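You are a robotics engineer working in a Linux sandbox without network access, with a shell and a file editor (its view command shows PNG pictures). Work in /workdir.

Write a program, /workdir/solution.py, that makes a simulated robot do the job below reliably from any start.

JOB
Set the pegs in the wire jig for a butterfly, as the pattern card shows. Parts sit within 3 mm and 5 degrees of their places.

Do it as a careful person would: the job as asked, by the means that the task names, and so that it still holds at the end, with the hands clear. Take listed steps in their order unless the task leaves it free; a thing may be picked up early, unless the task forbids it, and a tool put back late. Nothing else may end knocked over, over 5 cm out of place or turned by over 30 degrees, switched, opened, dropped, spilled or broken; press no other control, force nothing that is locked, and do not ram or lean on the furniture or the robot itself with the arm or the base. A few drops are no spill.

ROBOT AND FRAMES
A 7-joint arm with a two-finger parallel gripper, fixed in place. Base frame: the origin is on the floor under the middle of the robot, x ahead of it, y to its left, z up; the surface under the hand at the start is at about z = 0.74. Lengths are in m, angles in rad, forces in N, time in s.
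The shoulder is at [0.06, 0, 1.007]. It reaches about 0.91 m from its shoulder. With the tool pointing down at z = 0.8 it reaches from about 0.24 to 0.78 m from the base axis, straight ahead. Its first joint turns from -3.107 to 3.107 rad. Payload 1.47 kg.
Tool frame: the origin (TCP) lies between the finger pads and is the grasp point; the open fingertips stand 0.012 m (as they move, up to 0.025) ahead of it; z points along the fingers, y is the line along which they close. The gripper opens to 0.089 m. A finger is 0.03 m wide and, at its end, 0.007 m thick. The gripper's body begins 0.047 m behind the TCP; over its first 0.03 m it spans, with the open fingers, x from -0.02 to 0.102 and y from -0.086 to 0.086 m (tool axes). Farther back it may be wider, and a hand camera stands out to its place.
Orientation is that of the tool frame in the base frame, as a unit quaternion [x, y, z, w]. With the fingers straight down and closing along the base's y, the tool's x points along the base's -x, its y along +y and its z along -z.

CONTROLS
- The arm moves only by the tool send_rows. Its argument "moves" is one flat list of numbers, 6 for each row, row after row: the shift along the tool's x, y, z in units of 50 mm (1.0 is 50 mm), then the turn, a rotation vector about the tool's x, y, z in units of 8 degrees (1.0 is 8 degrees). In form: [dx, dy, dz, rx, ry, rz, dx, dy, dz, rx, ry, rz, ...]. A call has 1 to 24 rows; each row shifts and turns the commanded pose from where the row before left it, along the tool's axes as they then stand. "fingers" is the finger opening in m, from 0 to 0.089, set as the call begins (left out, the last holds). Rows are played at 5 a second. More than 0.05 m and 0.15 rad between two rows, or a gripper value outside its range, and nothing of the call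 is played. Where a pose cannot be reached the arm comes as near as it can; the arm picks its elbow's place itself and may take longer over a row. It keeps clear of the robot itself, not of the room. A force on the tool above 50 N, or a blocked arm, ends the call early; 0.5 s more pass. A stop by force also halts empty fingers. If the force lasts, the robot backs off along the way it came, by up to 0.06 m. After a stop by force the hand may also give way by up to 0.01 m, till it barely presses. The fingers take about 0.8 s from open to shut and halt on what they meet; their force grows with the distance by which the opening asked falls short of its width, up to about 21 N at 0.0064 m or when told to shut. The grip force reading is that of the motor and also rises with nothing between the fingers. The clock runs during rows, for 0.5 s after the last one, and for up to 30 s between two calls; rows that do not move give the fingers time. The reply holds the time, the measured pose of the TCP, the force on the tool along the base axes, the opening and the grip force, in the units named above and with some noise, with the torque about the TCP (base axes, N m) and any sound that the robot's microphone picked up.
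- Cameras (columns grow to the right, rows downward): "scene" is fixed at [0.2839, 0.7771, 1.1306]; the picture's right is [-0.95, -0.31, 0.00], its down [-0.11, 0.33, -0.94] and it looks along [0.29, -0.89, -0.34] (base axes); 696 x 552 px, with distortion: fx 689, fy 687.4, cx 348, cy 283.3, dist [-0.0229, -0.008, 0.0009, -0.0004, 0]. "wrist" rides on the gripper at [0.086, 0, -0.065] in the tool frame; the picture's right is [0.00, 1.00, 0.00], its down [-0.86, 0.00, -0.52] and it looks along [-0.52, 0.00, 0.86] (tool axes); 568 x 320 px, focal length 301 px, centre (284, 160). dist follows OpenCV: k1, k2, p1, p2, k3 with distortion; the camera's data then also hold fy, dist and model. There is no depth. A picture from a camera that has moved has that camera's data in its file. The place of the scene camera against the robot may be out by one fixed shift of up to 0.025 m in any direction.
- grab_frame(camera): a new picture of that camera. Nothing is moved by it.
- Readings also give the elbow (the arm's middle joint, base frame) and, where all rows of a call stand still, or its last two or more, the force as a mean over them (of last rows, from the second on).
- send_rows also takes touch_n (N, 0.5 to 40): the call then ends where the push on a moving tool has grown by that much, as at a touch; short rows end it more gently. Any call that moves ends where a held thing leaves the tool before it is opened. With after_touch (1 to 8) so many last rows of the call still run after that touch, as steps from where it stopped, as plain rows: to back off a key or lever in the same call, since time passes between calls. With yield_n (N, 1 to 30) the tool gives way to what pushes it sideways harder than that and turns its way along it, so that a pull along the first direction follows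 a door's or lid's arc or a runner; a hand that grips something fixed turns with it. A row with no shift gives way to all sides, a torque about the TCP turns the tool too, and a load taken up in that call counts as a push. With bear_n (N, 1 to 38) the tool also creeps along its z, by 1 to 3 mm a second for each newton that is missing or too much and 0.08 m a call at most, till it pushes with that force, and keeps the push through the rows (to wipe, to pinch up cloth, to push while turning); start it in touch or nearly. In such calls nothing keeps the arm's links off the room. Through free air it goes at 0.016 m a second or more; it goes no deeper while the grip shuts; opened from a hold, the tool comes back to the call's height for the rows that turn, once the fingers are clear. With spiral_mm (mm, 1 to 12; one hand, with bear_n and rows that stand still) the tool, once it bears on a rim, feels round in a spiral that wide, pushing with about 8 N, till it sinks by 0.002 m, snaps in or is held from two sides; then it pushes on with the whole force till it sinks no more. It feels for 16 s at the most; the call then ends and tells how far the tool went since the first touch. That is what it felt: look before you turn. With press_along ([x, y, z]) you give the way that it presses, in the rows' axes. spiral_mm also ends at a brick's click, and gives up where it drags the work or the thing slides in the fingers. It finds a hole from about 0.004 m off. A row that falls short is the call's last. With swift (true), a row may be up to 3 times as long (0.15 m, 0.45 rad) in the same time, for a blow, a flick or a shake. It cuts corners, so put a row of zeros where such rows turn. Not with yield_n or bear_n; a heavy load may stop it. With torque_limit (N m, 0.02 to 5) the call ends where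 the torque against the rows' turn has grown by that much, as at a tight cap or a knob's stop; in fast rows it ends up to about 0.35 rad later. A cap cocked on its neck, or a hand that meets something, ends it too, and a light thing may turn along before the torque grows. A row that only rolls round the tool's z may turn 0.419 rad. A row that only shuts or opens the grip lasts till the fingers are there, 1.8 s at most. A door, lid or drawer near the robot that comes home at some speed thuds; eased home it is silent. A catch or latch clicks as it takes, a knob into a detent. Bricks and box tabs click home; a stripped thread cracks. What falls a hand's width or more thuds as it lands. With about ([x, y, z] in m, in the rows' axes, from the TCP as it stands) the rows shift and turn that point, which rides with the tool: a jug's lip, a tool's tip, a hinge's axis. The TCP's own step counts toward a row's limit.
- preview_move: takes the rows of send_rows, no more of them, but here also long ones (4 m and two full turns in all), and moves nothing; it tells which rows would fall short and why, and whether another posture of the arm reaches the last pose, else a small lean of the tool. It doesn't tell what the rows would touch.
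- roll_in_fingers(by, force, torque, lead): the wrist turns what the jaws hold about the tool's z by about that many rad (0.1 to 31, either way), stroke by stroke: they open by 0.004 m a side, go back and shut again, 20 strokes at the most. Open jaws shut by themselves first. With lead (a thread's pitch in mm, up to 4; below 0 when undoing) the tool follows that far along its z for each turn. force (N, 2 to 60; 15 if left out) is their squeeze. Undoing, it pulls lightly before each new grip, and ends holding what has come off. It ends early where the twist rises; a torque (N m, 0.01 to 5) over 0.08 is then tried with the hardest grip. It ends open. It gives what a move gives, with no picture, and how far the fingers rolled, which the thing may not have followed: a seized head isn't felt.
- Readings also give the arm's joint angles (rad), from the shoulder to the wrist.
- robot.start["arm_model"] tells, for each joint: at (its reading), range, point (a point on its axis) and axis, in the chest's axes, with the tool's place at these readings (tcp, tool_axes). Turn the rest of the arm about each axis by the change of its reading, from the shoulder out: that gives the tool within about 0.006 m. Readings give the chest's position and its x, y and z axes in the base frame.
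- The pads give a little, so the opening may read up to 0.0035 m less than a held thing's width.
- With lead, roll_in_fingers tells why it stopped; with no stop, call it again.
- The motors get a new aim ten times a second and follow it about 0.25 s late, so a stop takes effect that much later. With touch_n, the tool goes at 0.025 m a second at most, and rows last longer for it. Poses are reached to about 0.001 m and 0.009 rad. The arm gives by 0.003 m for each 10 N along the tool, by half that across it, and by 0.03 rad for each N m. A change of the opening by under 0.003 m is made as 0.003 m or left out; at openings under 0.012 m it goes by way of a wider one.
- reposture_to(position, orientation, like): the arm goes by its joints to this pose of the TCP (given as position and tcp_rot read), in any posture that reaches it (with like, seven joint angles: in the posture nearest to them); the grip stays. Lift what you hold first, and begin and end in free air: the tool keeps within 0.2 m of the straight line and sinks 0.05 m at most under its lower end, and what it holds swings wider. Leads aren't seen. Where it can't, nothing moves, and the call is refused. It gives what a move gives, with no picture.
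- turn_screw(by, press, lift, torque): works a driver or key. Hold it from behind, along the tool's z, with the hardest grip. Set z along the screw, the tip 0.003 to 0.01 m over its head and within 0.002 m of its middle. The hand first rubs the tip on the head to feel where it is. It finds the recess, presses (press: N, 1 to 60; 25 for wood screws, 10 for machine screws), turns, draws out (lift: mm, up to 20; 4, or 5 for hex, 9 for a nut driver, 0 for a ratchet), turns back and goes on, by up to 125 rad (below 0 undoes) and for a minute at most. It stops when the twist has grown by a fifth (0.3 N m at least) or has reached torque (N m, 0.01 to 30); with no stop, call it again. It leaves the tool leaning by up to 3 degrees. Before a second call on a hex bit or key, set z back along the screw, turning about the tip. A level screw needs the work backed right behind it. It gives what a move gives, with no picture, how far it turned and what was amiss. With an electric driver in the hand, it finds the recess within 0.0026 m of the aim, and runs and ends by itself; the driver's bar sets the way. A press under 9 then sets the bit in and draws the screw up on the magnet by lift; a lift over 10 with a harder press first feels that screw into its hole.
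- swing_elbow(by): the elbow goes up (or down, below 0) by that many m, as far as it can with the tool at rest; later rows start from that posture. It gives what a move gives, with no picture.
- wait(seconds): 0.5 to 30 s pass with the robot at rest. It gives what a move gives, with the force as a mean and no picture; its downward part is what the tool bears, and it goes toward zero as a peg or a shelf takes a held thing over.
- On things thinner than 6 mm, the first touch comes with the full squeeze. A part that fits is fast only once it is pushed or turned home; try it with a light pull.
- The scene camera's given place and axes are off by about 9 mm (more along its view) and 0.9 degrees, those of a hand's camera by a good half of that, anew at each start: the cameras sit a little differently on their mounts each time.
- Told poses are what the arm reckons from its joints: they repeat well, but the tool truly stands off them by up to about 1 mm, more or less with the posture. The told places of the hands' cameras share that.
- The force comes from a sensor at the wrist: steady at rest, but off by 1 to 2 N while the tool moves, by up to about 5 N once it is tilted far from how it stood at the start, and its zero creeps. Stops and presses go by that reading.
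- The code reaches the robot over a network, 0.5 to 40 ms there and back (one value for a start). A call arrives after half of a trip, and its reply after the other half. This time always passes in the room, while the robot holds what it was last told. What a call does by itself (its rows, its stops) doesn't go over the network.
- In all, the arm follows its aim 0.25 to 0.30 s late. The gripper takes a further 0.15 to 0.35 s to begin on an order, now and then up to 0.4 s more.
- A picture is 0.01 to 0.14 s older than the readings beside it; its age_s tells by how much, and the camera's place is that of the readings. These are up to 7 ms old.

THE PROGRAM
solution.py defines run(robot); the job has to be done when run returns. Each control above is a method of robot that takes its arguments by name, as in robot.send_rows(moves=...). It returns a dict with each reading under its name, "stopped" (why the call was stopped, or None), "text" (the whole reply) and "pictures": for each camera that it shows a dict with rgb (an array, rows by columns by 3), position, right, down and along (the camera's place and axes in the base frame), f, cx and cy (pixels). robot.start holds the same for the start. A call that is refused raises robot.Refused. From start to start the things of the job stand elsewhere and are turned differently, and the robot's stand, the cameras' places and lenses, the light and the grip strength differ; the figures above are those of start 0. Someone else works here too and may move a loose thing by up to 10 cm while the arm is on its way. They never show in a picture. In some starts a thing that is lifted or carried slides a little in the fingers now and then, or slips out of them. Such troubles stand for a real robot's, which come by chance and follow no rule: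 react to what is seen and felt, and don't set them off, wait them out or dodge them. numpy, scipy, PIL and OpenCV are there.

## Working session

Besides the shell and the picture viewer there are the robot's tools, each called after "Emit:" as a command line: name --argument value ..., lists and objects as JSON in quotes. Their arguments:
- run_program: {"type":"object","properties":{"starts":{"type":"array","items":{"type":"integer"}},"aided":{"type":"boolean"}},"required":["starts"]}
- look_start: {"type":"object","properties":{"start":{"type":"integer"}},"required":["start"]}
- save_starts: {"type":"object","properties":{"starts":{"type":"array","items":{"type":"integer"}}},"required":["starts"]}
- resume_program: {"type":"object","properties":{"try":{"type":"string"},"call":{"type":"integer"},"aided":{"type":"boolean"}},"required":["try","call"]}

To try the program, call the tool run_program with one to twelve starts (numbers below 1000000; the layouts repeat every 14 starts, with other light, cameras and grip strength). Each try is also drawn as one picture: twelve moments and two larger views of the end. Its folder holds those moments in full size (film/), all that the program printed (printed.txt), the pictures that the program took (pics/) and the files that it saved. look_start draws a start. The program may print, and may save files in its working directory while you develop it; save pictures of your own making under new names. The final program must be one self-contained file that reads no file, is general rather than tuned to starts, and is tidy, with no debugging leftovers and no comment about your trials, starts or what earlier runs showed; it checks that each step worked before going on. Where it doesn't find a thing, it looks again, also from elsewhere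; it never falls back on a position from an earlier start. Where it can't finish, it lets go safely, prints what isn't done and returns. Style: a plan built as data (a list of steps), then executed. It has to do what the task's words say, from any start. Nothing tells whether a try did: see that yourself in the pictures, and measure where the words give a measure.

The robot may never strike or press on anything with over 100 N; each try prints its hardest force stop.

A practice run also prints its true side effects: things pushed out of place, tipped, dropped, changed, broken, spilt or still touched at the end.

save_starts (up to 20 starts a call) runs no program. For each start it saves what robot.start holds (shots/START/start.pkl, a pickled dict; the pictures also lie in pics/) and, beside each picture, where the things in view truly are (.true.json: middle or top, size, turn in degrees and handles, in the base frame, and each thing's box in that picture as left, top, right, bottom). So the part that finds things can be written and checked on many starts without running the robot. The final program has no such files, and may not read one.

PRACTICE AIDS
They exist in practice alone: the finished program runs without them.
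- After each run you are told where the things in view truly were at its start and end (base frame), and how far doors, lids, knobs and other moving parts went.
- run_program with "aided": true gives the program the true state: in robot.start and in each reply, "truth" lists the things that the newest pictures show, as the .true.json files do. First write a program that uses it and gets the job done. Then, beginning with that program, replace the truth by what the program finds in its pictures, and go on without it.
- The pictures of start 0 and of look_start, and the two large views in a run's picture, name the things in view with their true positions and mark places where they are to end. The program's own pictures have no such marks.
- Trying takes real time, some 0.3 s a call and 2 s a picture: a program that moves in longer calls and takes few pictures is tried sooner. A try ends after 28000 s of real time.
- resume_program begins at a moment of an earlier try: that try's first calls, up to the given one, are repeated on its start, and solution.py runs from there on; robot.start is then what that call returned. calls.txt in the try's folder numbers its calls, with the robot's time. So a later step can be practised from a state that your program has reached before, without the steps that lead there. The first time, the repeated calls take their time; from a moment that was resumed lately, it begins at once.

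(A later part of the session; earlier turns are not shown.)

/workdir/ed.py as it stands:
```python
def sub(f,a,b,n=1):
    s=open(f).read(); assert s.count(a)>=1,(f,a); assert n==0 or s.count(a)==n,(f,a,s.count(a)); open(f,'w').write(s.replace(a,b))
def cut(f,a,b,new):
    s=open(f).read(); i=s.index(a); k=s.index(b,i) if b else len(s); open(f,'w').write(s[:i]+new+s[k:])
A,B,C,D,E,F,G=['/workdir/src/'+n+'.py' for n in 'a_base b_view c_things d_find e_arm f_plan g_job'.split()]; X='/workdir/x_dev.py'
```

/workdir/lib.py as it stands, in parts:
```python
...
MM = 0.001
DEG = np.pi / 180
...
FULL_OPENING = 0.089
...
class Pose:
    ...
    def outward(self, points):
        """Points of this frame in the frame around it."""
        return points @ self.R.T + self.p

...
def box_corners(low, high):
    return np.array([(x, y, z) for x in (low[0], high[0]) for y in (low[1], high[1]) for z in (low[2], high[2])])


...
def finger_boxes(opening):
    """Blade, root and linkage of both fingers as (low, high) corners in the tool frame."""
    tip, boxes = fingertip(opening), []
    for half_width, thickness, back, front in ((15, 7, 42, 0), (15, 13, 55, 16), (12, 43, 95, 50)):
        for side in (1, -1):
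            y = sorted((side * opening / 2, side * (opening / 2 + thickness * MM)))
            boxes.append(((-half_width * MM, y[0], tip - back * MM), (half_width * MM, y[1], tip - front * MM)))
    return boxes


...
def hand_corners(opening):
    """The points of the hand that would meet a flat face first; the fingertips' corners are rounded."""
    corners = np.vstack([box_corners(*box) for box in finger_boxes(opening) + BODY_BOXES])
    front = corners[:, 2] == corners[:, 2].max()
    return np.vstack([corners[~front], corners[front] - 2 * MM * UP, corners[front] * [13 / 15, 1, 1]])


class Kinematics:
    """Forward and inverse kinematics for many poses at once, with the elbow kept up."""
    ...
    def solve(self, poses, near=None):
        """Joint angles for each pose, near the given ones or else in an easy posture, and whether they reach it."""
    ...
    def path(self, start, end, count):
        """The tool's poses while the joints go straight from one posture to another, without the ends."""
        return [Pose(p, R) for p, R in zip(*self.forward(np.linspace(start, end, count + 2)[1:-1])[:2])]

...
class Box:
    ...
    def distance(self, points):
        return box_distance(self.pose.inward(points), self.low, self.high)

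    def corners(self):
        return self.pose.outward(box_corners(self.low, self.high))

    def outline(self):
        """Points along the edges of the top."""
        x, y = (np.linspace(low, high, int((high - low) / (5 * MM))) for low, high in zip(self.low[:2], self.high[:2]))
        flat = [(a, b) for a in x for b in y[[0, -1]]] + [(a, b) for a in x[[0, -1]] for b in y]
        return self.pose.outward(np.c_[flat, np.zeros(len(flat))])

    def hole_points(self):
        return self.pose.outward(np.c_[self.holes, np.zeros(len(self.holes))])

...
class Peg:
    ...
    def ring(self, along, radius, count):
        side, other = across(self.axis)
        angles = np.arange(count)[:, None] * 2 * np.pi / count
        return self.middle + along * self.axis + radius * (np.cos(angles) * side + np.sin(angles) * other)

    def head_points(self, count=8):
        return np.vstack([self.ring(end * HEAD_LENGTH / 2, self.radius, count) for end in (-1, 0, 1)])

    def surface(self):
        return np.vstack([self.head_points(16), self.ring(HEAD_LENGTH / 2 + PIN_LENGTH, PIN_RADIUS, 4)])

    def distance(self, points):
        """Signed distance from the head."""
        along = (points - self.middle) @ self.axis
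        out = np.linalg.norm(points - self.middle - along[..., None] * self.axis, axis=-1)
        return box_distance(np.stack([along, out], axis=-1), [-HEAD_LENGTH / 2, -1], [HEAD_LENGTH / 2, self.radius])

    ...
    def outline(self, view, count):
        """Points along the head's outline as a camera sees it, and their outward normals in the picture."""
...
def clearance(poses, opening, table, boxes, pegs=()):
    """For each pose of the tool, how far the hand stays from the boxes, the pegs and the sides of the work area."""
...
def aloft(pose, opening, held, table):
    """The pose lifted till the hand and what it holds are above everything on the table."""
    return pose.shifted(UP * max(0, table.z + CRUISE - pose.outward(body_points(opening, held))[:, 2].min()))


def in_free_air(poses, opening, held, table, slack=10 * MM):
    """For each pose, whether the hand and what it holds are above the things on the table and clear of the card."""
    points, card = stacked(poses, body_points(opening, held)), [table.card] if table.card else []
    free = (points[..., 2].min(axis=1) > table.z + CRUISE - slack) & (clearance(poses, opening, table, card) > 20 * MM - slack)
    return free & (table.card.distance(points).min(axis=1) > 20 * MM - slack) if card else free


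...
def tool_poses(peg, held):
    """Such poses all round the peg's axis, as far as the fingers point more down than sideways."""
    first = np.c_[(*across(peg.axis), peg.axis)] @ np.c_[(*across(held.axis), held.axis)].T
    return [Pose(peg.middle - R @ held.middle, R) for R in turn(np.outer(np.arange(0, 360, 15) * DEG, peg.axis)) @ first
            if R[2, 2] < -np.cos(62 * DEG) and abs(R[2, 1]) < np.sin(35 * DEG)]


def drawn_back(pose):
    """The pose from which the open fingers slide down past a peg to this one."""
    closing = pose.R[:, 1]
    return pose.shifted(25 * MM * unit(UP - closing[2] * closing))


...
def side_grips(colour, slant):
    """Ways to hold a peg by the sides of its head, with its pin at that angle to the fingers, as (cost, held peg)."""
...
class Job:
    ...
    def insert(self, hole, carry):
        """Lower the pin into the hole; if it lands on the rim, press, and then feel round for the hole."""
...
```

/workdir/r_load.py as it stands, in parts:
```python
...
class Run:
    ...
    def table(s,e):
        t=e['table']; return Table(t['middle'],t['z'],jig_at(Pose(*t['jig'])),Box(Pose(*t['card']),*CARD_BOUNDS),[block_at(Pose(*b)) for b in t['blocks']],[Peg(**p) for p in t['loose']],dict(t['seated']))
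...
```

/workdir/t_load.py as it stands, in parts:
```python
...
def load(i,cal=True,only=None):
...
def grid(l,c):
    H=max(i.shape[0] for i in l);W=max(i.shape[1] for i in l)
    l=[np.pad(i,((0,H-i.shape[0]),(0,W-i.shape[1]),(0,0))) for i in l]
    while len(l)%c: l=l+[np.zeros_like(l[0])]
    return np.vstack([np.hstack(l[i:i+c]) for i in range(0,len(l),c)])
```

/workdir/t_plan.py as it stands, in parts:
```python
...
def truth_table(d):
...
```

```bash
cd /workdir; cat src/g_job.py; cat x_dev.py lg.sh r_load.py
```

```text
# ---------------------------------------------------------------- the job

VIEW_YAWS, VIEW_LEANS = (angles.ravel() * DEG for angles in np.meshgrid(np.arange(-180, 180, 15), np.arange(-60, 41, 10)))

# Views as (x, y, z of the target from the jig's middle, distance, heading in degrees, degrees from straight down).
SEARCH_VIEWS = [(0, 0, 0, 0.42, -15, 30), (0, 0.15, 0, 0.42, -15, 30), (0, -0.15, 0, 0.42, -15, 30),
                (0.08, 0.05, 0, 0.40, 15, 40), (-0.12, 0, 0, 0.36, -15, 20)]
CARD_VIEWS = [(0.22, y, z, distance, -15, 66) for distance, z in ((0.47, 0.11), (0.55, 0.14)) for y in (0.04, 0.14, -0.08)]
CALIBRATION_VIEWS = [(0, 0, 0, 0.26, -15, 30), (0, 0, 0, 0.19, -15, 55), (0, 0, 0, 0.20, -90, 20), (0, 0, 0, 0.17, -135, 30),
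                     (0, 0, 0, 0.21, 180, -15), (0, 0, 0, 0.20, 180, 10), (0, 0, 0, 0.21, 90, 30), (0, 0, 0, 0.17, 30, 30)]
JIG_VIEWS = [(0, 0, 0, 0.27, 180, 0), (-0.03, 0, 0, 0.25, -15, 30), (0, 0, 0, 0.24, 90, 30), (0, 0, 0, 0.24, -90, 30)]
BLOCK_VIEWS = [(x, side * y, 0, distance, yaw * (side if abs(yaw) == 90 else 1), pitch) for side in (1, -1)
               for x, y, distance, yaw, pitch in ((0, 0.26, 0.28, -15, 30), (0, 0.23, 0.26, 90, 25), (0, 0.27, 0.28, 180, 0),
                                                  (0.03, 0.26, 0.25, 180, 25), (0, 0.31, 0.26, -90, 25))]
WIDER_VIEWS = [(x, y, 0, 0.28, yaw, pitch) for x in (-0.17, 0.13) for y in (-0.38, -0.14, 0.14, 0.38)
               for yaw, pitch in ((180, 0), (-90 * np.sign(y), 25))]


MOST_ROUNDS = 16
SEATED_DEPTH = 6.5 * MM


@dataclass
class Step:
    """Set this peg in this hole."""
    peg: Peg
    hole: str


class Job:
    def __init__(self, robot):
        self.arm = Arm(robot)
        self.table = Table(middle=np.array([0.60, 0.03, TABLE_Z + JIG_SIZE[2]]))
        self.pattern = {}
        self.held = None
        self.calibrated = False

    # ------------------------------------------------------------ getting about

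    def rise(self):
        self.arm.move(aloft(self.arm.aim, self.arm.opening, self.held, self.table))

    def travel(self, pose):
        """Go through free air to a pose in free air."""
        arm = self.arm
        if not in_free_air([arm.aim], arm.opening, self.held, self.table, 4 * MM)[0]:
            self.rise()
        goal = pose, arm.kinematics.solve([pose])[0][0]
        for _ in range(10):
            stop = next_stop(arm.kinematics, (arm.aim, arm.joints), goal, arm.opening, self.held, self.table)
            if stopped := arm.swing(*stop):
                raise Trouble(f"the arm was stopped on its way ({stopped})")
            if stop is goal:
                return
        raise Trouble("the arm didn't get where it should")

    def look(self, target, distance, cost):
        """A picture of the target from that far. cost(rays, yaws) rates the ways of looking at it."""
        mount = self.arm.calibration.mount
        axes = np.array([tool_axes(yaw, lean) for yaw, lean in zip(VIEW_YAWS, VIEW_LEANS)])
        rays = axes @ mount.R @ unit(np.array([0, -0.12, 1]))
        order = np.argsort(cost(rays, VIEW_YAWS))
        for some in np.array_split(order, 6):
            poses = [aloft(Pose(target - distance * rays[i] - axes[i] @ mount.p, axes[i]), self.arm.opening, self.held, self.table)
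                     for i in some]
            usable = self.arm.kinematics.solve(poses)[1] & in_free_air(poses, self.arm.opening, self.held, self.table, 1 * MM)
            if usable.any():
                self.travel(poses[usable.argmax()])
                return self.arm.picture()
        raise Trouble("the camera can't be brought to look there")

    def look_from(self, origin, x, y, z, distance, yaw, pitch):
        wanted = heading(yaw * DEG) * np.sin(pitch * DEG) - UP * np.cos(pitch * DEG)
        return self.look(origin + [x, y, z], distance,
                         lambda rays, yaws: np.linalg.norm(rays - wanted, axis=1) + 0.12 * np.abs(wrap(yaws - yaw * DEG)))

    # ------------------------------------------------------------ finding things

    def search_jig(self, stretch):
        """Look for the jig from high up. Returns the picture that shows it."""
        for spec in SEARCH_VIEWS:
            view = self.look_from(self.table.middle, *spec)
            pose = find_jig(view, self.table.z + JIG_SIZE[2], stretch)
            if pose:
                self.table.jig = jig_at(fit_holes(view, pose, GRID * PITCH, HOLE_RADIUS)[0])
                return view
        raise Trouble("the jig wasn't found")

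    def search_card(self):
        """Find the card and read it. Returns the picture that shows it."""
        for spec in CARD_VIEWS:
            view = self.look_from(self.table.middle, *spec)
            reading = read_card(view, self.table.middle + [0.24, 0, 0.11])
            if reading and reading[1]:
                self.table.card, self.pattern = reading
                return view
        raise Trouble("the pattern card couldn't be read")

    def get_bearings(self):
        """Find the jig and the card, and calibrate the camera on the jig's holes."""
        table, calibration = self.table, self.arm.calibration
        self.arm.fingers(FULL_OPENING)
        self.search_jig(0.15)
        table.middle = table.jig.pose.p.copy()
        card_view, card_camera = (view := self.search_card()), view.camera
        sightings = []
        for spec in CALIBRATION_VIEWS:
            view = self.look_from(table.jig.pose.p, *spec)
            pose = find_jig(view, table.jig.pose.p[2], 0.15, table.jig.pose)
            if pose:
                pose, agreeing = fit_holes(view, pose, GRID * PITCH, HOLE_RADIUS, free_tilt=True)
                if agreeing >= 15 and (not sightings or same_plate(pose, table.jig.pose, 0.02)):
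                    sightings.append((view, pose))
                    calibration.correction, pose, _ = solve_hand_eye(sightings, pose)
                    table.jig = jig_at(pose)
        if len(sightings) < 5:
            raise Trouble("the camera couldn't be calibrated on the jig")
        calibration.cast = colour_cast([view for view, _ in sightings], table.jig.pose)
        table.z, table.middle = table.jig.pose.p[2] - JIG_SIZE[2], table.jig.pose.p.copy()
        table.card.pose = card_view.told @ calibration.correction @ card_camera.inverse() @ table.card.pose
        self.calibrated = True

    def track_jig(self, view):
        """Follow the jig in a picture. Returns whether it was there."""
        table = self.table
        pose, agreeing = fit_holes(view, table.jig.pose, GRID * PITCH, HOLE_RADIUS, free_tilt=True)
        if agreeing < 8 or not same_plate(pose, table.jig.pose, 4 * MM):
            return False
        table.jig = jig_at(level_pose(*pose.p, pose.yaw))
        return True

    def check_jig(self):
        """Find the jig and see which pegs of the pattern stand in it. Returns the pictures."""
        table = self.table
        view = self.look_from(table.jig.pose.p, *JIG_VIEWS[0])
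        pose = find_jig(view, table.z + JIG_SIZE[2], 0.02, table.jig.pose)
        if pose:
            table.jig = jig_at(pose)
        else:
            view = self.search_jig(0.02)
        views = [self.look_from(table.jig.pose.p, *spec) for spec in JIG_VIEWS[1:]] + [view]
        if not any(self.track_jig(view) for view in views):
            raise Trouble("the jig has moved")
        table.seated = {hole: colour for hole, colour in self.pattern.items() if is_seated(table.seat(hole, colour), views, table)}
        return views

    def survey(self, offset):
        """Look over the table, aiming off by that much, till all the pegs that the pattern needs are accounted for."""
        table = self.table
        self.arm.fingers(FULL_OPENING)
        table.loose, views = [], self.check_jig()
        for specs in (BLOCK_VIEWS, WIDER_VIEWS):
            sure = [peg.colour for peg in table.loose if not table.failures(peg)] + list(table.seated.values())
            if not Counter(self.pattern.values()) - Counter(sure):
                return
            views += [self.look_from(table.middle + offset, *spec) for spec in specs]
            table.blocks = find_blocks(views, table)
            table.loose += find_pegs(views, table, table.pegs)

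    def inspect(self, peg):
        """Look closely at a loose peg from two sides. Returns the peg as it is."""
        table, views = self.table, []

        def cost(rays, yaws):
            eyes = peg.middle - 0.15 * rays
            hidden = np.array([max(box.hides(eye, peg.surface()).mean() for box in table.boxes) for eye in eyes])
            apart = [np.linalg.norm(rays - unit(peg.middle - view.camera.p), axis=1) for view in views]
            return (3 * hidden + np.abs(rays[:, 2] + np.cos(36 * DEG)) * 3 + 0.05 * np.abs(wrap(yaws - self.arm.aim.yaw - np.pi))
                    + sum(3 * np.maximum(0.85 - gap, 0) for gap in apart))
        for _ in range(2):
            views.append(self.look(peg.middle, 0.15, cost))
        seen, score = fit_resting(peg.colour, peg.middle, views, table)
        if score < 0.8:
            wider = fit_resting(peg.colour, peg.middle, views, table, 24 * MM)
            if wider[1] > score + 0.05 and not any(wider[0].overlaps(other) for other in table.pegs if other is not peg):
                seen, score = wider
        if score < 0.42:
            table.failed.append(level_pose(*peg.middle, 0))
            raise Trouble(f"a {peg.colour} peg isn't where it was")
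        table.loose[table.loose.index(peg)] = seen
        return seen

    # ------------------------------------------------------------ handling pegs

    def holding(self):
        """Whether the fingers still stand as wide as the peg that they took."""
        if self.held and abs(self.arm.opening - grip_width(self.held) + 0.5 * MM) > 2.5 * MM:
            self.held = None
        return self.held is not None

    def check_hold(self):
        if not self.holding():
            raise Trouble("the peg isn't between the fingers")

    def pick(self, peg, carry):
        arm, table = self.arm, self.table
        self.travel(aloft(drawn_back(carry.pick), FULL_OPENING, None, table))
        view = arm.picture()
        seen = fit_outline(peg, [view], table.in_sight, np.eye(6, 3) * [1.5 * MM, 1.5 * MM, 0.4 * MM])
        if table.in_sight(view, peg.head_points()).mean() > 0.5 and agreement(seen, [view], table.in_sight) < 0.3:
            raise Trouble(f"the {peg.colour} peg has moved")
        goal = carry.pick.shifted(seen.middle - peg.middle)
        arm.fingers(carry.opening)
        if arm.move(drawn_back(goal), touch_n=4) or arm.move(goal, touch_n=2.5):
            if arm.pose.p[2] > goal.p[2] + 2.5 * MM:
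                raise Trouble(f"the fingers met something on the way to the {peg.colour} peg")
            arm.move(arm.aim.shifted(0.7 * MM * UP))
        arm.fingers(0)
        x, _, z = arm.pose.inward(seen.middle)
        self.held = replace(carry.held, middle=np.array([x, carry.held.middle[1], z]))
        self.check_hold()
        self.rise()
        self.check_hold()
        table.loose.remove(peg)

    def let_go(self):
        width, self.held = grip_width(self.held), None
        self.arm.fingers(width + GRIP_PLAY)
        self.arm.move(drawn_back(self.arm.aim))
        self.rise()
        self.arm.fingers(FULL_OPENING)

    def hover(self, goal, carry):
        """Carry the peg to above its goal and see how it sits in the fingers. Returns the picture from there."""
        self.travel(aloft(tool_pose(goal, self.held, carry.place.R), self.arm.opening, self.held, self.table))
        view = self.arm.picture()
        self.check_hold()
        self.held = fit_held(self.held, view)
        return view

    def lower(self, goal, carry, lift):
        """Bring the peg down from above towards its goal, slowly from that much over it, till it touches."""
        arm, table = self.arm, self.table
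        pose = tool_pose(goal, self.held, carry.place.R)
        if clearance([pose.shifted(lift / 4 * UP)], arm.opening + GRIP_PLAY, table, table.boxes, table.pegs)[0] < -1.5 * MM:
            raise Trouble(f"the {goal.colour} peg has slid too far in the fingers")
        if arm.move(aloft(pose, arm.opening, self.held, table)):
            raise Trouble(f"the arm was stopped with the {goal.colour} peg")
        if not arm.move(pose.shifted(lift * UP), touch_n=3):
            arm.move(pose.shifted(-3 * MM * UP), step=2 * MM, touch_n=2.5)
        self.check_hold()

    def set_down(self, carry):
        """Put the held peg on the bare table. Returns the peg as it should be there."""
        self.hover(carry.goal, carry)
        self.lower(carry.goal, carry, 5 * MM)
        self.table.loose.append(self.held.carried(self.arm.pose))
        self.let_go()
        return self.table.loose[-1]

    def pin_depth(self, hole):
        self.check_hold()
        return self.table.hole(hole)[2] - self.held.carried(self.arm.pose).tip[2]

    def insert(self, hole, carry):
        """Lower the pin into the hole; if it lands on the rim, press, and then feel round for the hole."""
        arm, table, colour = self.arm, self.table, self.held.colour
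        for _ in range(3):
            if not self.track_jig(self.hover(table.seat(hole, colour), carry)):
                raise Trouble("the jig has moved")
            self.lower(table.seat(hole, colour), carry, PIN_LENGTH + 4 * MM)
            if self.pin_depth(hole) < SEATED_DEPTH:
                arm.press(12)
            if self.pin_depth(hole) < SEATED_DEPTH:
                arm.press(2, spiral_mm=4)
            if self.pin_depth(hole) >= SEATED_DEPTH:
                break
        else:
            raise Trouble(f"the {colour} peg didn't go into {hole}")
        self.let_go()
        view = arm.picture()
        if not (self.track_jig(view) and is_seated(table.seat(hole, colour), [view], table)):
            raise Trouble(f"the {colour} peg isn't seen to stand in {hole}")
        table.seated[hole] = colour

    def put_aside(self):
        """Free the hand and lift it clear: what it holds goes down on the bare table."""
        arm, table = self.arm, self.table
        arm.rest()
        if not self.holding():
            arm.move(drawn_back(arm.aim))
            return self.rise()
        self.rise()
        poses = [arm.aim.shifted((spot - arm.aim.outward(self.held.middle)) * [1, 1, 0]) for spot in free_spots(table, arm.aim.p)]
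        drop = (table.z - arm.aim.outward(body_points(arm.opening, self.held))[:, 2].min()) * UP
        low = [pose.shifted(drop) for pose in poses]
        usable = arm.kinematics.solve(low)[1] & (clearance(low, arm.opening + GRIP_PLAY, table, table.boxes, table.pegs) > 3 * MM)
        if usable.any():
            self.travel(poses[usable.argmax()])
        arm.move(arm.aim.shifted(drop - 10 * MM * UP), touch_n=2.5)
        self.let_go()

    # ------------------------------------------------------------ the plan

    def make_plan(self):
        """A step for each empty hole that there is a peg for.

        Pegs that are in the way on the jig come first, then standing ones, and last those that have given trouble.
        """
        table, plan = self.table, []
        holes = {hole: colour for hole, colour in self.pattern.items() if hole not in table.seated}
        for peg in sorted(table.loose, key=lambda peg: (table.failures(peg), table.jig.distance(peg.middle) > 0.03, peg.tilt)):
            own = [hole for hole, colour in holes.items() if colour == peg.colour]
            if own:
                plan.append(Step(peg, own[0]))
                del holes[own[0]]
        return plan

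    def do(self, step):
        """Bring a peg into its hole, by way of the bare table if one grip can't do it."""
        table, peg = self.table, step.peg
        for _ in range(4):
            peg = self.inspect(peg)
            carry = plan_step(self.arm.kinematics, peg, table.seat(step.hole, peg.colour), table)
            if not carry:
                break
            table.failed.append(carry.pick)
            self.pick(peg, carry)
            table.failed[-1] = carry.place
            if table.height(carry.goal.middle) > table.z:
                self.insert(step.hole, carry)
                return table.failed.pop()
            peg = self.set_down(carry)
            table.failed.pop()
        table.failed.append(level_pose(*peg.middle, 0))
        raise Trouble(f"there is no way to bring the {peg.colour} peg to {step.hole}")


def run(robot):
    job = Job(robot)
    for number in range(MOST_ROUNDS):
        try:
            if not job.calibrated:
                job.get_bearings()
            job.survey(0.025 * heading(2.4 * number) * (number > 0))
            if job.table.seated == job.pattern:
                print("All pegs stand in the jig as the card shows.")
                return
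            for step in job.make_plan():
                job.do(step)
        except (Trouble, robot.Refused) as trouble:
            print(f"Starting over: {trouble}.")
            try:
                job.put_aside()
            except (Trouble, robot.Refused) as trouble:
                print(f"The hand isn't free: {trouble}.")
    print("Not done:", [hole for hole in job.pattern if hole not in job.table.seated])
# ---- development instrumentation
import pickle,traceback
np.set_printoptions(suppress=True,linewidth=200,precision=1)
LOG=open('log.txt','w'); DEV=dict(shots=[],truth=[],t0=time.time(),job=None,events=[])
def log(*a):
    j=DEV['job']; print('%4.0f %4.0f #%d'%(time.time()-DEV['t0'],j.arm.reply['time'] if j else 0,len(DEV['shots'])-1),*a,file=LOG,flush=True)
def tru(peg):
    c=peg.middle+5*MM*peg.axis; T=[t for t in DEV['truth'] if t['name']==peg.colour+' jig peg']
    if not T: return ''
    t=min(T,key=lambda t:np.linalg.norm(c-t['centre'])); return 'err %s tilt %.0f/%d'%((c-t['centre'])*1000,peg.tilt/DEG,t['tilt'])
def ps(p): return '%s %s t%.0f'%(p.colour,(p.middle*1000).round(),p.tilt/DEG)
def hs(h): return 'x%.1f y%.1f z%.1f g%.1f'%(*(h.middle*1000),np.arctan2(h.axis[0],h.axis[2])/DEG)
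def _picture(self):
    time.sleep(0.3); r=self.robot.grab_frame(camera='wrist'); p=r['pictures']['wrist']; DEV['truth']=r.get('truth',[])
    DEV['shots'].append(dict(pic=dict(p,rgb=None),w=self.opening,q=self.joints,truth=DEV['truth'],held=DEV['job'].held and vars(DEV['job'].held).copy(),who=[f.name for f in traceback.extract_stack()[-6:-1]]))
    v=View(p,self.opening,self.calibration); v.index=len(DEV['shots'])-1; return v
Arm.picture=_picture
def wrapf(owner,name,after):
    f=getattr(owner,name) if owner else globals()[name]
    def g(*a,**k):
        r=f(*a,**k); after(r,*a); return r
    if owner: setattr(owner,name,g)
    else: globals()[name]=g
def _init(r,self,robot): DEV['job']=self
wrapf(Job,'__init__',_init)
def plain(t): return dict(middle=t.middle,z=t.z,jig=(t.jig.pose.p,t.jig.pose.R),card=(t.card.pose.p,t.card.pose.R),blocks=[(b.pose.p,b.pose.R) for b in t.blocks],loose=[vars(p).copy() for p in t.loose],seated=dict(t.seated))
def event(kind,**k): DEV['events'].append(dict(kind=kind,shot=len(DEV['shots'])-1,table=plain(DEV['job'].table),**k))
def _bear(r,j):
    c=j.arm.calibration; T=[t for t in DEV['truth'] if t['name']=='wire jig']
    log('cal',c.correction.p*1000,turn_vector(c.correction.R)/DEG,'cast',c.cast*100,'jig',j.table.jig.pose.p*1000,T and T[0]['centre'])
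wrapf(Job,'get_bearings',_bear)
def _survey(r,j,o): event('survey'); log('survey seated',len(j.table.seated),'blocks',len(j.table.blocks),'loose',len(j.table.loose),' '.join('%s%d'%(p.colour[:3],p.tilt/DEG) for p in j.table.loose))
wrapf(Job,'survey',_survey)
def _insp(r,j,p): event('inspect',peg=vars(p).copy()); log('inspect',ps(r),'moved',(r.middle-p.middle)*1000,tru(r),'s%.2f'%DEV.get('score',0))
wrapf(Job,'inspect',_insp)
wrapf(None,'plan_step',lambda c,*a: log('  plan',c and 'c%.1f %s -> %s lean %.0f>%.0f'%(c.cost,hs(c.held),ps(c.goal),np.arccos(min(1,-c.pick.R[2,2]))/DEG,np.arccos(min(1,-c.place.R[2,2]))/DEG)))
wrapf(Job,'pick',lambda r,j,*a: log('  picked',hs(j.held),'w',j.arm.opening))
def _fh(r,h,v): event('held',held=vars(h).copy()); log('  held',hs(r),'s%.2f'%agreement(r,[v.seen_from(v.tool)],beside_fingers),tru(r.carried(v.tool)),'| before',tru(h.carried(v.tool)))
wrapf(None,'fit_held',_fh)
def _low(r,j,g,*a): log('  lowered',(j.held.carried(j.arm.pose).tip-g.tip)*1000,j.arm.force,bool(j.arm.reply['stopped']))
wrapf(Job,'lower',_low)
_press=Arm.press
def press(a,n,**k):
    p=a.pose.p; _press(a,n,**k); log('  SPIRAL' if k else '  press',(a.pose.p-p)*1000,str(a.reply['stopped'])[:50])
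Arm.press=press
wrapf(None,'fit_resting',lambda r,*a: DEV.__setitem__('score',r[1]))
_mv=Arm.move
def move(a,g,*r,**k):
    s=_mv(a,g,*r,**k)
    if s and 'touch_n' not in k: log('  STOPPED',s[:110])
    return s
Arm.move=move
_path=Kinematics.path
def path(k,a,b,n):
    if n==1: DEV['refused']=DEV.get('refused',0)+1
    return _path(k,a,b,n)
Kinematics.path=path
wrapf(Job,'insert',lambda r,j,h,c: log('  done',h,tru(j.table.seat(h,j.pattern[h]))))
def _ti(self,m): Exception.__init__(self,m); log('TROUBLE',m); DEV['job'].table.card and event('trouble',text=m)
Trouble.__init__=_ti
_run=run
def run(robot):
    try: _run(robot)
    finally:
        j=DEV['job']; c=j.arm.calibration; log('end',len(j.table.seated),'refused',DEV.get('refused',0))
        pickle.dump(dict(shots=DEV['shots'],events=DEV['events'],mount=(c.mount.p,c.mount.R),corr=(c.correction.p,c.correction.R),cast=c.cast,start={k:v for k,v in robot.start.items() if k!='pictures'}),open('data.pkl','wb'))
#!/bin/bash
# short digest of runs: lg.sh 012
for d in runs/$1*; do echo "== $d  spirals $(grep -c SPIRAL $d/log.txt) presses $(grep -c ' press' $d/log.txt) picks $(grep -c picked $d/log.txt)"; grep -E "cal|survey|TROUBLE|STOPPED| end |None$" $d/log.txt | grep -v " press" | cut -c1-${2:-150}; done
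from t_load import *
from t_show import crop
class Run:
    def __init__(s,name):
        s.dir=glob.glob(f'runs/{name}')[0]; s.d=pickle.load(open(s.dir+'/data.pkl','rb')); s.files=sorted(glob.glob(s.dir+'/pics/*_wrist.png'),key=lambda f:int(os.path.basename(f).split('_')[0]))[1:]
        s.C=Calibration(Pose(*s.d['mount']),Pose(*s.d['corr']),s.d['cast']); s.events=s.d['events']; s.shots=s.d['shots']
        assert len(s.files)==len(s.shots),(len(s.files),len(s.shots))
    def view(s,k):
        sh=s.shots[k]; return View(dict(sh['pic'],rgb=cv2.imread(s.files[k])[:,:,::-1]),sh['w'],s.C)
    def table(s,e):
        t=e['table']; return Table(t['middle'],t['z'],jig_at(Pose(*t['jig'])),Box(Pose(*t['card']),*CARD_BOUNDS),[block_at(Pose(*b)) for b in t['blocks']],[Peg(**p) for p in t['loose']],dict(t['seated']))
    def ev(s,kind): return [e for e in s.events if e['kind']==kind]
    def true(s,k,peg):
        c=peg.middle+5*MM*peg.axis; T=[t for t in s.shots[k]['truth'] if t['name']==peg.colour+' jig peg']
        return min(T,key=lambda t:np.linalg.norm(c-t['centre'])) if T else None
    def sheet(s,ks,cols=3,scale=.7,out='v/a.png'):
        ims=[]
        for k in ks:
            im=cv2.resize(cv2.imread(s.files[k]),None,fx=scale,fy=scale,interpolation=cv2.INTER_AREA); cv2.putText(im,str(k),(2,14),0,.5,(0,0,255),1); ims.append(im)
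        cv2.imwrite(out,grid(ims,cols))
```

```bash
cd /workdir
python3 - <<'E'
from ed import *
sub(A,"((15, 7, 42, 0), (15, 13, 55, 16), (12, 43, 95, 50))","((15, 7, 42, 0), (15, 16, 45, 7.5), (15, 27, 55, 42), (13, 43, 95, 52))")
E
python3 build.py; cat t_plan.py t_load.py t_show.py t_held.py t_slide.py; nproc
```

```text
from t_load import *
import time,sys
def truth_table(d):
    tb=Table(d['J'].p,z=.74,jig=jig_at(level_pose(*d['J'].p[:2],.756,d['J'].yaw))); tb.card=read_card(d['views'][1],d['J'].p+[.22,0,.11])[0]
    B=[t for t in d['things'] if 'block' in t['name']]
    tb.blocks=[block_at(level_pose(*t['centre'][:2],.758,t['yaw']*DEG)) for t in B]
    vs=[v for v in d['views'][2:] if v]
    for t in d['things']:
        if 'jig peg' in t['name']:
            col=t['name'].split()[0]; c=np.array(t['centre'])
            if t['tilt'] in(0,180): ax=-UP*np.cos(t['tilt']*DEG); tb.loose.append(Peg(col,c-5*MM*ax,ax))
            else:
                p,s=fit_resting(col,np.r_[c[:2],.756],vs,tb,9*MM); ax=unit(p.axis*[1,1,0])*np.sin(t['tilt']*DEG)-UP*np.cos(t['tilt']*DEG); tb.loose.append(Peg(col,c-5*MM*ax,ax))
    return tb
PAT={'E1': 'red', 'C2': 'blue', 'G2': 'blue', 'A3': 'red', 'J3': 'red', 'D4': 'black', 'F4': 'black', 'B5': 'yellow', 'E5': 'red', 'H5': 'yellow', 'A7': 'black', 'D7': 'black', 'F7': 'black', 'J7': 'black'}
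if __name__=='__main__':
  for i in map(int,sys.argv[1:]):
    d=load(i,True,('card','block','peg')); tb=truth_table(d); K=Kinematics(d['start']); todo=dict(PAT); print('--',i)
    for peg in sorted(tb.loose,key=lambda p:p.tilt):
        name=[n for n,c in todo.items() if c==peg.colour][0]; todo.pop(name); line='%s %s t%d %s:'%(peg.colour[:3],(peg.middle[:2]*1000).round(),peg.tilt/DEG,name); n=0;big=False
        while True:
            t=time.time(); c=plan_step(K,peg,tb.seat(name,peg.colour),tb); n+=1
            if c is None or n>3: line+=' NONE'; big=True; tb.loose.remove(peg); break
            line+=' [c%.1f g%d x%d b%d lean%d>%d o%d %.1fs]'%(c.cost,round(np.arctan2(c.held.axis[0],c.held.axis[2])/DEG),round(c.held.middle[0]*1000),round((fingertip(2*peg.radius)-c.held.middle[2])*1000),round(np.arccos(-c.pick.R[2,2].clip(-1,1))/DEG),round(np.arccos(-c.place.R[2,2].clip(-1,1))/DEG),round((c.opening-2*peg.radius)*1000),time.time()-t)
            big|=c.cost>1.5
            tb.loose.remove(peg)
            if tb.height(c.goal.middle)>.75: tb.seated[name]=peg.colour; break
            peg=c.goal; tb.loose.append(peg)
        if big or i==0: print(line)
import pickle,glob,os,sys
os.system('python3 /workdir/build.py')
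from lib import *
import lib
np.set_printoptions(suppress=True,linewidth=200,precision=2)
DIRS=['runs/005_start0']+[f'runs/006_start{i}' for i in range(1,13)]
def load(i,cal=True,only=None):
    d=pickle.load(open(DIRS[i]+'/data.pkl','rb')); d['mount']=Pose(*d['mount'])
    c=nudge(np.zeros(6))
    if cal: c=nudge(pickle.load(open('cal.pkl','rb'))[i][:6])
    C=Calibration(d['mount'],c,np.array([.025,0,-.025])); d['C']=C
    d['views']=[View(s['pic'],s['w'],C) if only is None or s['tag'] in only else None for s in d['shots']]
    d['J']=level_pose(*pickle.load(open('cal.pkl','rb'))[i][6:])
    d['tags']=[s['tag'] for s in d['shots']]
    d['jig']=[t for t in d['things'] if t['name']=='wire jig'][0]
    return d
def bgr(v,s=1): return cv2.resize(np.clip(v.rgb[:,:,::-1],0,255).astype(np.uint8),None,fx=s,fy=s,interpolation=cv2.INTER_CUBIC)
def dots(im,px,s=1,col=(0,255,0),r=1):
    for u in np.reshape(px,(-1,2)):
        if np.abs(u).max()<5000: cv2.circle(im,tuple(np.rint(((u+.5)*s-.5)*16).astype(int)),r*16,col,-1,shift=4)
def grid(l,c):
    H=max(i.shape[0] for i in l);W=max(i.shape[1] for i in l)
    l=[np.pad(i,((0,H-i.shape[0]),(0,W-i.shape[1]),(0,0))) for i in l]
    while len(l)%c: l=l+[np.zeros_like(l[0])]
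    return np.vstack([np.hstack(l[i:i+c]) for i in range(0,len(l),c)])
from t_load import *
def crop(v,peg,col=(0,255,0),size=26*MM,N=150,look=False):
    c=v.project(peg.middle); s=N/(2*size*v.scale(peg.middle))
    M=np.array([[s,0,N/2-s*c[0]],[0,s,N/2-s*c[1]]])
    src=bgr(v)
    if look:
        L=v.looks[peg.colour]
        if peg.colour=='black': L=(L-sample(L,c[None])[0])/1.5+0.8
        src=np.repeat((np.clip(L,0,1)*255).astype(np.uint8)[...,None],3,2)
    im=cv2.warpAffine(src,M,(N,N),flags=cv2.INTER_CUBIC)
    for u in list(v.project(peg.outline(v,30)[0]))+[v.project(peg.tip)]:
        cv2.circle(im,tuple(np.rint((M@np.r_[u,1])*16).astype(int)),12,col,-1,shift=4)
    return im
if __name__=='__main__':
  rows=[]
  for i,col,c in [(2,'blue',[0.615,-0.174]),(4,'blue',[0.664,-0.23]),(4,'red',[0.658,0.336]),(8,'black',[0.764,0.22]),(10,'yellow',[0.616,0.39]),(10,'blue',[.661,-.018]),(6,'black',[.80175,.12044])]:
    d=load(i,True,('card','side','block'))
    tb=Table(z=d['J'].p[2]-.016,jig=jig_at(d['J'])); tb.card=read_card(d['views'][1],d['J'].p+[.22,0,.11])[0]
    vs=[v for v in d['views'][2:] if v]; tb.blocks=find_blocks(vs,tb)
    p,s=fit_resting(col,np.r_[c,.756],vs,tb); print(i,s,p.middle*1000,p.tilt/DEG)
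    vs=[v for v in vs if v.shows(np.r_[c,.756])][:5]
    r=[crop(v,p) for v in vs]+[crop(v,p,look=True) for v in vs]
    rows+=r+[r[0]*0]*(10-len(r))
  cv2.imwrite('v/a.png',grid(rows,10))
from r_load import *
import sys
for name in sys.argv[1:]:
  r=Run(name); out=[]; ims=[]
  for e in r.ev('held')[:16]:
    v=r.view(e['shot']); h=Peg(**e['held']); vt=v.seen_from(v.tool)
    f=fit_outline(h,[vt],beside_fingers,np.eye(6)[:,[0,1,2]]*[3*MM,.5*MM,.1*MM])
    out.append('%s g%.0f %.1f,%.1f'%(h.colour[:3],np.arctan2(h.axis[0],h.axis[2])/DEG,*((f.middle-h.middle)[:2]*1000)))
    ims.append(crop(vt,h,(0,255,0),(h.radius+9*MM),220))
  print(name,' | '.join(out))
cv2.imwrite('v/a.png',grid(ims[:12],6))
from r_load import *
import sys
for d in sorted(sum((glob.glob('runs/'+a+'*') for a in sys.argv[1:]),[])):
    r=Run(os.path.basename(d)); out=[]
    for e in r.ev('held'):
        sh=r.shots[e['shot']]; tool=told_camera(sh['pic'])@r.C.mount.inverse(); h=Peg(**e['held']).carried(tool); t=r.true(e['shot'],h)
        if t: out.append((e['shot'],h.colour,(t['centre']-h.middle-5*MM*h.axis)*1000,h.tilt/DEG,t['tilt']))
    m=np.median([o[2] for o in out],axis=0)
    print(d,len(out),m,[(k,c,(x-m).round(1).tolist(),round(a),b) for k,c,x,a,b in out if np.linalg.norm(x-m)>2 or abs(a-b)>4])
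    for e in r.ev('held'):
        sh=r.shots[e['shot']]; tool=told_camera(sh['pic'])@r.C.mount.inverse(); h=Peg(**e['held']).carried(tool); t=r.true(e['shot'],h)
        if t and np.linalg.norm((t['centre']-h.middle-5*MM*h.axis)*1000-m)>3: print('   ',e['shot'],'in tool',((t['centre']-h.middle-5*MM*h.axis)*1000-m)@tool.R,'down',-tool.R[2],'axis',e['held']['axis'])
2
```

```bash
cd /workdir; (python3 t_plan.py 0 1 2 3 4 5 6 > /tmp/p1.txt 2>&1 &) ; sleep 2; python3 t_plan.py 7 8 9 10 11 12 > /tmp/p2.txt 2>&1; sleep 20; cat /tmp/p1.txt /tmp/p2.txt | cut -c1-170
```

```text
-- 0
blu [ 625. -158.] t0 C2: [c0.4 g0 x0 b3 lean0>0 o10 0.3s]
blu [545. 357.] t0 G2: [c0.6 g0 x4 b3 lean0>0 o10 0.8s]
red [649. 350.] t0 E1: [c0.6 g0 x4 b3 lean0>0 o10 0.9s]
red [ 663. -276.] t0 A3: [c0.5 g0 x0 b3 lean0>0 o10 0.5s]
red [616. 180.] t0 J3: [c0.4 g0 x0 b3 lean0>0 o10 0.3s]
bla [513. 313.] t0 D4: [c0.6 g0 x0 b3 lean0>0 o10 0.5s]
bla [ 518. -241.] t0 F4: [c0.8 g0 x4 b3 lean0>0 o10 0.9s]
bla [661. 174.] t0 A7: [c0.5 g0 x4 b3 lean0>0 o10 0.8s]
bla [ 518. -311.] t0 D7: [c0.8 g0 x4 b3 lean0>0 o10 1.0s]
yel [ 613. -395.] t37 B5: [c1.6 g30 x8 b3 lean7>30 o10 1.0s]
yel [657. 235.] t39 H5: [c1.7 g30 x8 b3 lean9>30 o10 2.1s]
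red [ 513. -274.] t90 E5: [c5.2 g30 x-6 b0 lean60>30 o10 1.7s]
bla [513. 223.] t90 F7: [c6.5 g30 x-8 b-2 lean60>30 o10 1.4s]
bla [ 513. -354.] t90 J7: [c6.6 g30 x-8 b-2 lean60>30 o10 1.2s]
-- 1
yel [721. 247.] t32 B5: [c1.7 g30 x8 b3 lean8>30 o10 2.8s]
bla [562. 262.] t90 F7: [c6.5 g30 x-8 b-2 lean60>30 o10 1.3s]
bla [585. 164.] t90 J7: [c1.3 g90 x-4 b4 lean0>0 o10 1.7s] [c6.3 g30 x-8 b-1 lean60>30 o10 1.2s]
-- 2
yel [612. 312.] t0 B5: [c1.7 g15 x4 b4 lean15>15 o10 3.0s]
red [779. 248.] t90 E5: NONE
-- 3
yel [ 676. -170.] t38 B5: [c1.7 g-30 x-8 b3 lean8>30 o10 2.4s]
red [ 676. -246.] t90 E5: [c0.6 g-90 x-4 b6 lean0>0 o10 1.9s] [c5.6 g30 x-6 b0 lean60>30 o10 1.2s]
bla [683. 227.] t90 F7: [c0.8 g-90 x0 b4 lean0>0 o10 0.9s] [c6.4 g30 x-8 b-1 lean60>30 o10 1.0s]
bla [ 670. -297.] t90 J7: [c1.1 g-90 x-4 b4 lean0>0 o10 1.8s] [c6.4 g30 x-8 b-1 lean60>30 o10 1.3s]
-- 4
bla [523. 226.] t0 D7: [c1.5 g15 x8 b4 lean15>15 o10 1.3s]
red [663. 337.] t90 E5: [c0.5 g-90 x-4 b6 lean0>0 o10 1.8s] [c5.6 g30 x-6 b0 lean60>30 o10 1.0s]
bla [ 511. -133.] t90 J7: [c6.6 g30 x-8 b-2 lean60>30 o10 1.1s]
-- 5
blu [604. 424.] t90 C2: [c0.4 g-90 x0 b7 lean0>0 o10 1.0s] [c4.1 g30 x-2 b-1 lean60>30 o10 1.4s]
red [498. 327.] t90 J3: [c5.2 g30 x-6 b0 lean60>30 o10 1.0s]
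red [508. 199.] t90 E5: [c5.2 g30 x-6 b0 lean60>30 o10 1.0s]
bla [ 513. -223.] t90 J7: [c6.5 g30 x-8 b-2 lean60>30 o10 0.9s]
blu [ 694. -292.] t180 G2: [c3.5 g120 x-6 b2 lean60>30 o10 1.2s] [c4.2 g30 x-2 b-1 lean60>30 o10 1.5s]
-- 6
red [637. 120.] t90 J3: [c1.0 g-90 x0 b6 lean0>0 o10 3.8s] [c5.2 g30 x-6 b0 lean60>30 o10 1.0s]
red [ 562. -228.] t90 E5: [c3.3 g30 x-8 b3 lean60>30 o10 1.2s] [c0.6 g0 x-4 b6 lean0>0 o10 0.7s]
bla [ 713. -229.] t90 F7: [c1.1 g-90 x-4 b4 lean0>0 o10 1.5s] [c6.3 g30 x-8 b-1 lean60>30 o10 1.0s]
bla [690. 360.] t90 J7: [c1.7 g105 x8 b3 lean15>15 o10 4.2s] [c6.4 g30 x-8 b-1 lean60>30 o10 1.1s]
-- 7
bla [576. 337.] t0 F4: [c1.6 g15 x8 b4 lean15>15 o10 1.6s]
yel [ 710. -178.] t34 H5: [c1.6 g-30 x-8 b3 lean4>30 o10 2.2s]
bla [606. 365.] t90 J7: [c1.1 g90 x0 b4 lean0>0 o10 1.1s] [c6.4 g30 x-8 b-1 lean60>30 o10 1.1s]
blu [758. 320.] t180 G2: [c3.2 g120 x-6 b2 lean60>30 o10 0.4s] [c4.1 g30 x-2 b-1 lean60>30 o10 1.6s]
-- 8
red [ 612. -265.] t0 A3: [c1.5 g15 x8 b4 lean15>15 o10 1.9s]
bla [726. 180.] t0 A7: [c1.6 g15 x8 b4 lean15>15 o10 1.4s]
blu [713. 440.] t180 G2: [c3.4 g120 x-6 b2 lean60>30 o10 0.8s] [c4.1 g30 x-2 b-1 lean60>30 o10 1.8s]
-- 9
yel [ 708. -230.] t39 H5: [c2.8 g-45 x-10 b3 lean6>45 o10 2.3s]
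blu [ 717. -305.] t44 G2: [c2.9 g-45 x-6 b2 lean11>45 o10 2.6s]
-- 10
blu [597. 508.] t0 G2: [c2.4 g15 x4 b4 lean15>15 o5 4.1s]
bla [526. -33.] t0 J7: [c1.5 g-15 x-8 b4 lean15>15 o10 1.5s]
red [578.  -0.] t90 E5: NONE
-- 11
red [662. 510.] t0 A3: [c2.1 g30 x8 b3 lean30>30 o10 3.5s]
bla [567. 410.] t0 A7: [c2.0 g0 x4 b3 lean0>0 o5 3.6s]
yel [ 587. -245.] t37 B5: [c1.7 g30 x8 b3 lean7>30 o10 1.0s]
yel [707. 349.] t40 H5: [c3.1 g-45 x-10 b3 lean11>45 o10 2.4s]
red [628. 516.] t90 E5: [c2.0 g120 x4 b2 lean30>30 o10 9.3s] [c5.2 g30 x-6 b0 lean60>30 o10 1.1s]
bla [720. -25.] t90 F7: [c0.9 g-90 x0 b4 lean0>0 o10 0.9s] [c6.3 g30 x-8 b-1 lean60>30 o10 0.9s]
bla [563. -58.] t90 J7: [c6.6 g30 x-8 b-2 lean60>30 o10 1.0s]
blu [528. 297.] t180 G2: [c3.3 g120 x-6 b2 lean60>30 o10 0.7s] [c4.2 g30 x-2 b-1 lean60>30 o10 1.4s]
-- 12
red [ 572. -264.] t0 E5: [c1.7 g-15 x-8 b4 lean15>15 o10 1.5s]
yel [ 539. -149.] t90 H5: [c3.4 g30 x4 b2 lean60>30 o10 0.4s]
bla [ 639. -309.] t90 J7: [c1.0 g-90 x0 b4 lean0>0 o10 1.0s] [c6.4 g30 x-8 b-1 lean60>30 o10 1.2s]
blu [686. 497.] t180 G2: [c3.3 g120 x-6 b2 lean60>30 o10 0.9s] [c4.1 g30 x-2 b-1 lean60>30 o10 1.7s]
```

```bash
cd /workdir; cat > t_map.py <<'E'
from t_plan import *
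def draw(tb,centre,size=.13,N=520,poses=(),opening=.03):
    im=np.full((N,N,3),235,np.uint8); f=lambda p:np.rint(np.c_[-(p[...,1]-centre[1]),-(p[...,0]-centre[0])].reshape(-1,2)*N/size+N/2).astype(np.int32)
    for b in tb.plates: 
        cv2.fillConvexPoly(im,cv2.convexHull(f(b.corners())),(170,190,200))
        for u in f(b.hole_points()): cv2.circle(im,tuple(map(int,u)),int(3.5*MM*N/size),(90,90,90),1)
    COL=dict(red=(0,0,220),blue=(220,80,0),yellow=(0,200,230),black=(20,20,20))
    for p in tb.pegs:
        cv2.fillConvexPoly(im,cv2.convexHull(f(p.head_points(24))),COL[p.colour]); cv2.fillConvexPoly(im,cv2.convexHull(f(np.vstack([p.ring(10*MM,3*MM,8),p.ring(20*MM,3*MM,8)]))),(120,120,120))
    for pose in poses:
        for box in finger_boxes(opening)[:4]: cv2.polylines(im,[cv2.convexHull(f(pose.outward(box_corners(*box))))],True,(0,160,0),1)
    return im
if __name__=='__main__':
    ims=[]
    for i,c in ((2,(.779,.248)),(10,(.578,0))):
        d=load(i,True,('card','block','peg')); tb=truth_table(d); ims.append(draw(tb,c,.2))
        p=min(tb.loose,key=lambda p:np.linalg.norm(p.middle[:2]-c)); print(p,[b.distance(p.surface()).min() for b in tb.plates])
    from r_load import Run
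    r=Run('017_start25'); e=r.ev('trouble')[-1]; tb=r.table(e); print([(p.colour,p.middle,p.axis) for p in tb.loose]); ims.append(draw(tb,(.624,.259),.2))
    cv2.imwrite('v/a.png',grid(ims,3))
E
python3 t_map.py
```

```text
Peg(colour='red', middle=array([0.78, 0.25, 0.75]), axis=array([-1.  , -0.04, -0.  ])) [np.float64(0.09449134673349126), np.float64(0.0070084901188650905), np.float64(0.37072939690507284)]
Peg(colour='red', middle=array([ 0.58, -0.  ,  0.75]), axis=array([-0.84, -0.55, -0.  ])) [np.float64(0.0026635421825484396), np.float64(0.27807761914340734), np.float64(0.016256460550022778)]
[('black', array([0.62, 0.26, 0.75]), array([ 0.92,  0.39, -0.  ]))]
```

View /workdir/v/a.png

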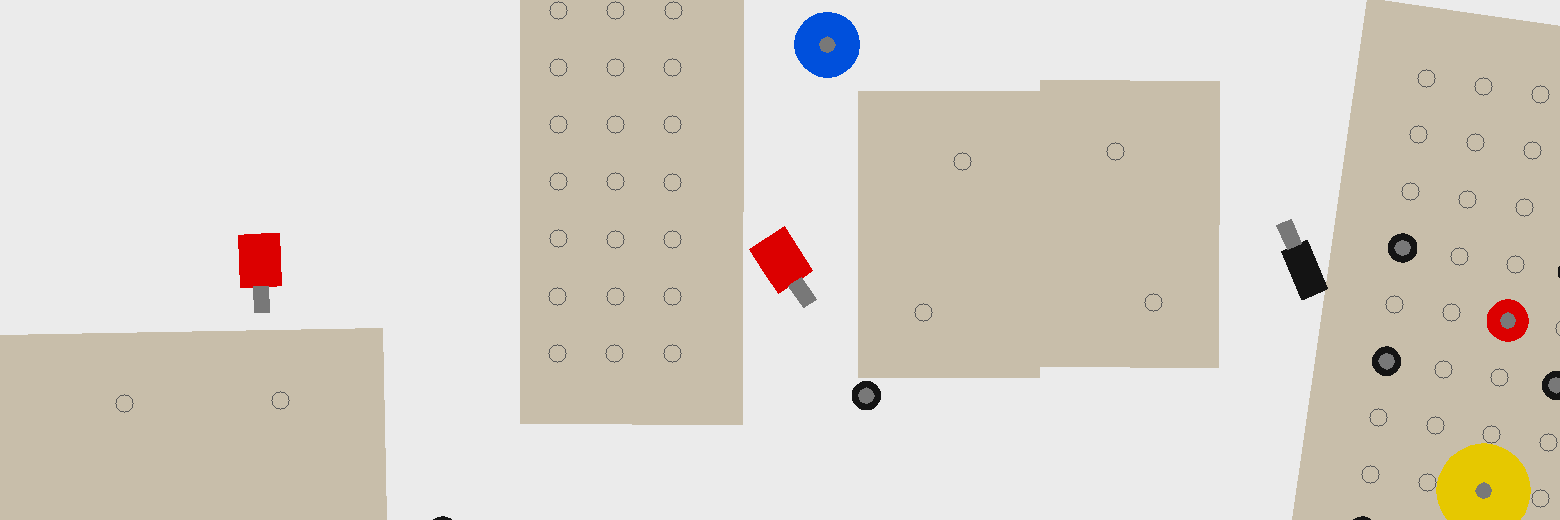

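```bash
cd /workdir; cat > /tmp/t.py <<'E'
import sys; sys.path.insert(0,'/workdir')
from t_plan import *
import pickle
T={}
for i in range(13):
    d=load(i,True,('card','block','peg')); tb=truth_table(d); T[i]=(tb,d['start'])
    print(i,'jig',tb.jig.pose.p[:2],round(tb.jig.pose.yaw/DEG),'gaps',[round(b.distance(tb.jig.outline()).min()*1000) for b in tb.blocks],'card',[round(tb.card.distance(b.outline()).min()*1000) for b in tb.plates],[b.pose.p[:2] for b in tb.blocks])
pickle.dump(T,open('tables.pkl','wb'))
tb,st=T[2]; K=Kinematics(st); peg=min(tb.loose,key=lambda p:np.linalg.norm(p.middle[:2]-(.779,.248)))
for sl in (-135,-120,-105,-90,90,105,120,135):
    out=[]
    for c,held in side_grips('red',sl*DEG):
        poses=tool_poses(peg,held)
        poses=[p for p in poses if p.outward(hand_corners(.026))[:,2].min()>.7405]
        if not poses: continue
        room=clearance(poses,.026,tb,tb.boxes); r=K.solve(poses)[1]; r2=K.solve([aloft(drawn_back(p),.026,held,tb) for p in poses])[1]
        fr=in_free_air([aloft(drawn_back(p),.026,held,tb) for p in poses],FULL_OPENING,held,tb,5*MM)
        out+=[(round(x*1000,1),a,b,f,round(c,1)) for x,a,b,f in zip(room,r,r2,fr)]
    print(sl,len(out),'reach',sum(o[1] for o in out),sum(o[1] and o[2] for o in out),sorted([o for o in out if o[1]])[-3:])
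E
python3 /tmp/t.py 2>&1 | sed 's/np\.//g; s/float64//g'
```

```text
0 jig [0.58 0.01] -172 gaps [24, 92] card [60, 102, 126] [array([0.59, 0.24]), array([ 0.59, -0.28])]
1 jig [0.62 0.05] -4 gaps [44, 81] card [95, 135, 151] [array([0.64, 0.29]), array([ 0.64, -0.23])]
2 jig [0.71 0.03] -90 gaps [54, 45] card [60, 136, 107] [array([0.7, 0.3]), array([ 0.69, -0.23])]
3 jig [0.61 0.03] -90 gaps [51, 44] card [56, 97, 140] [array([ 0.6 , -0.24]), array([0.59, 0.29])]
4 jig [0.61 0.03] -90 gaps [46, 43] card [57, 112, 115] [array([ 0.59, -0.23]), array([0.59, 0.29])]
5 jig [0.56 0.04] -180 gaps [78, 56] card [95, 133, 146] [array([ 0.59, -0.23]), array([0.59, 0.29])]
6 jig [ 0.66 -0.02] -90 gaps [44, 46] card [56, 99, 155] [array([0.64, 0.24]), array([ 0.64, -0.28])]
7 jig [ 0.66 -0.02] -90 gaps [46, 44] card [99, 157, 164] [array([ 0.64, -0.28]), array([0.64, 0.24])]
8 jig [0.71 0.03] -90 gaps [45, 45] card [72, 132, 153] [array([0.69, 0.29]), array([ 0.69, -0.23])]
9 jig [ 0.66 -0.02] -90 gaps [44, 45] card [55, 136, 109] [array([0.64, 0.24]), array([ 0.64, -0.28])]
10 jig [0.61 0.13] -90 gaps [45, 44] card [62, 110, 146] [array([0.59, 0.39]), array([ 0.59, -0.13])]
11 jig [0.6  0.16] -8 gaps [78, 37] card [75, 114, 103] [array([ 0.64, -0.13]), array([0.64, 0.39])]
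12 jig [0.66 0.08] -90 gaps [45, 45] card [52, 97, 142] [array([0.64, 0.34]), array([ 0.64, -0.18])]
-135 30 reach 30 30 [((8.6), True_, True_, True_, (0.9)), ((8.6), True_, True_, True_, (1.4)), ((8.6), True_, True_, True_, (2.3))]
-120 35 reach 35 35 [((14.9), True_, True_, True_, (0.6)), ((14.9), True_, True_, True_, (0.9)), ((14.9), True_, True_, True_, (1.7))]
-105 44 reach 44 44 [((19.9), True_, True_, True_, (0.5)), ((19.9), True_, True_, True_, (0.7)), ((19.9), True_, True_, True_, (1.0))]
-90 52 reach 0 0 []
90 52 reach 0 0 []
105 44 reach 44 44 [((19.9), True_, True_, True_, (0.5)), ((19.9), True_, True_, True_, (0.7)), ((19.9), True_, True_, True_, (1.0))]
120 35 reach 35 35 [((8.8), True_, True_, True_, (1.9)), ((9.0), True_, True_, True_, (2.3)), ((9.1), True_, True_, True_, (2.4))]
135 0 reach 0 0 []
```

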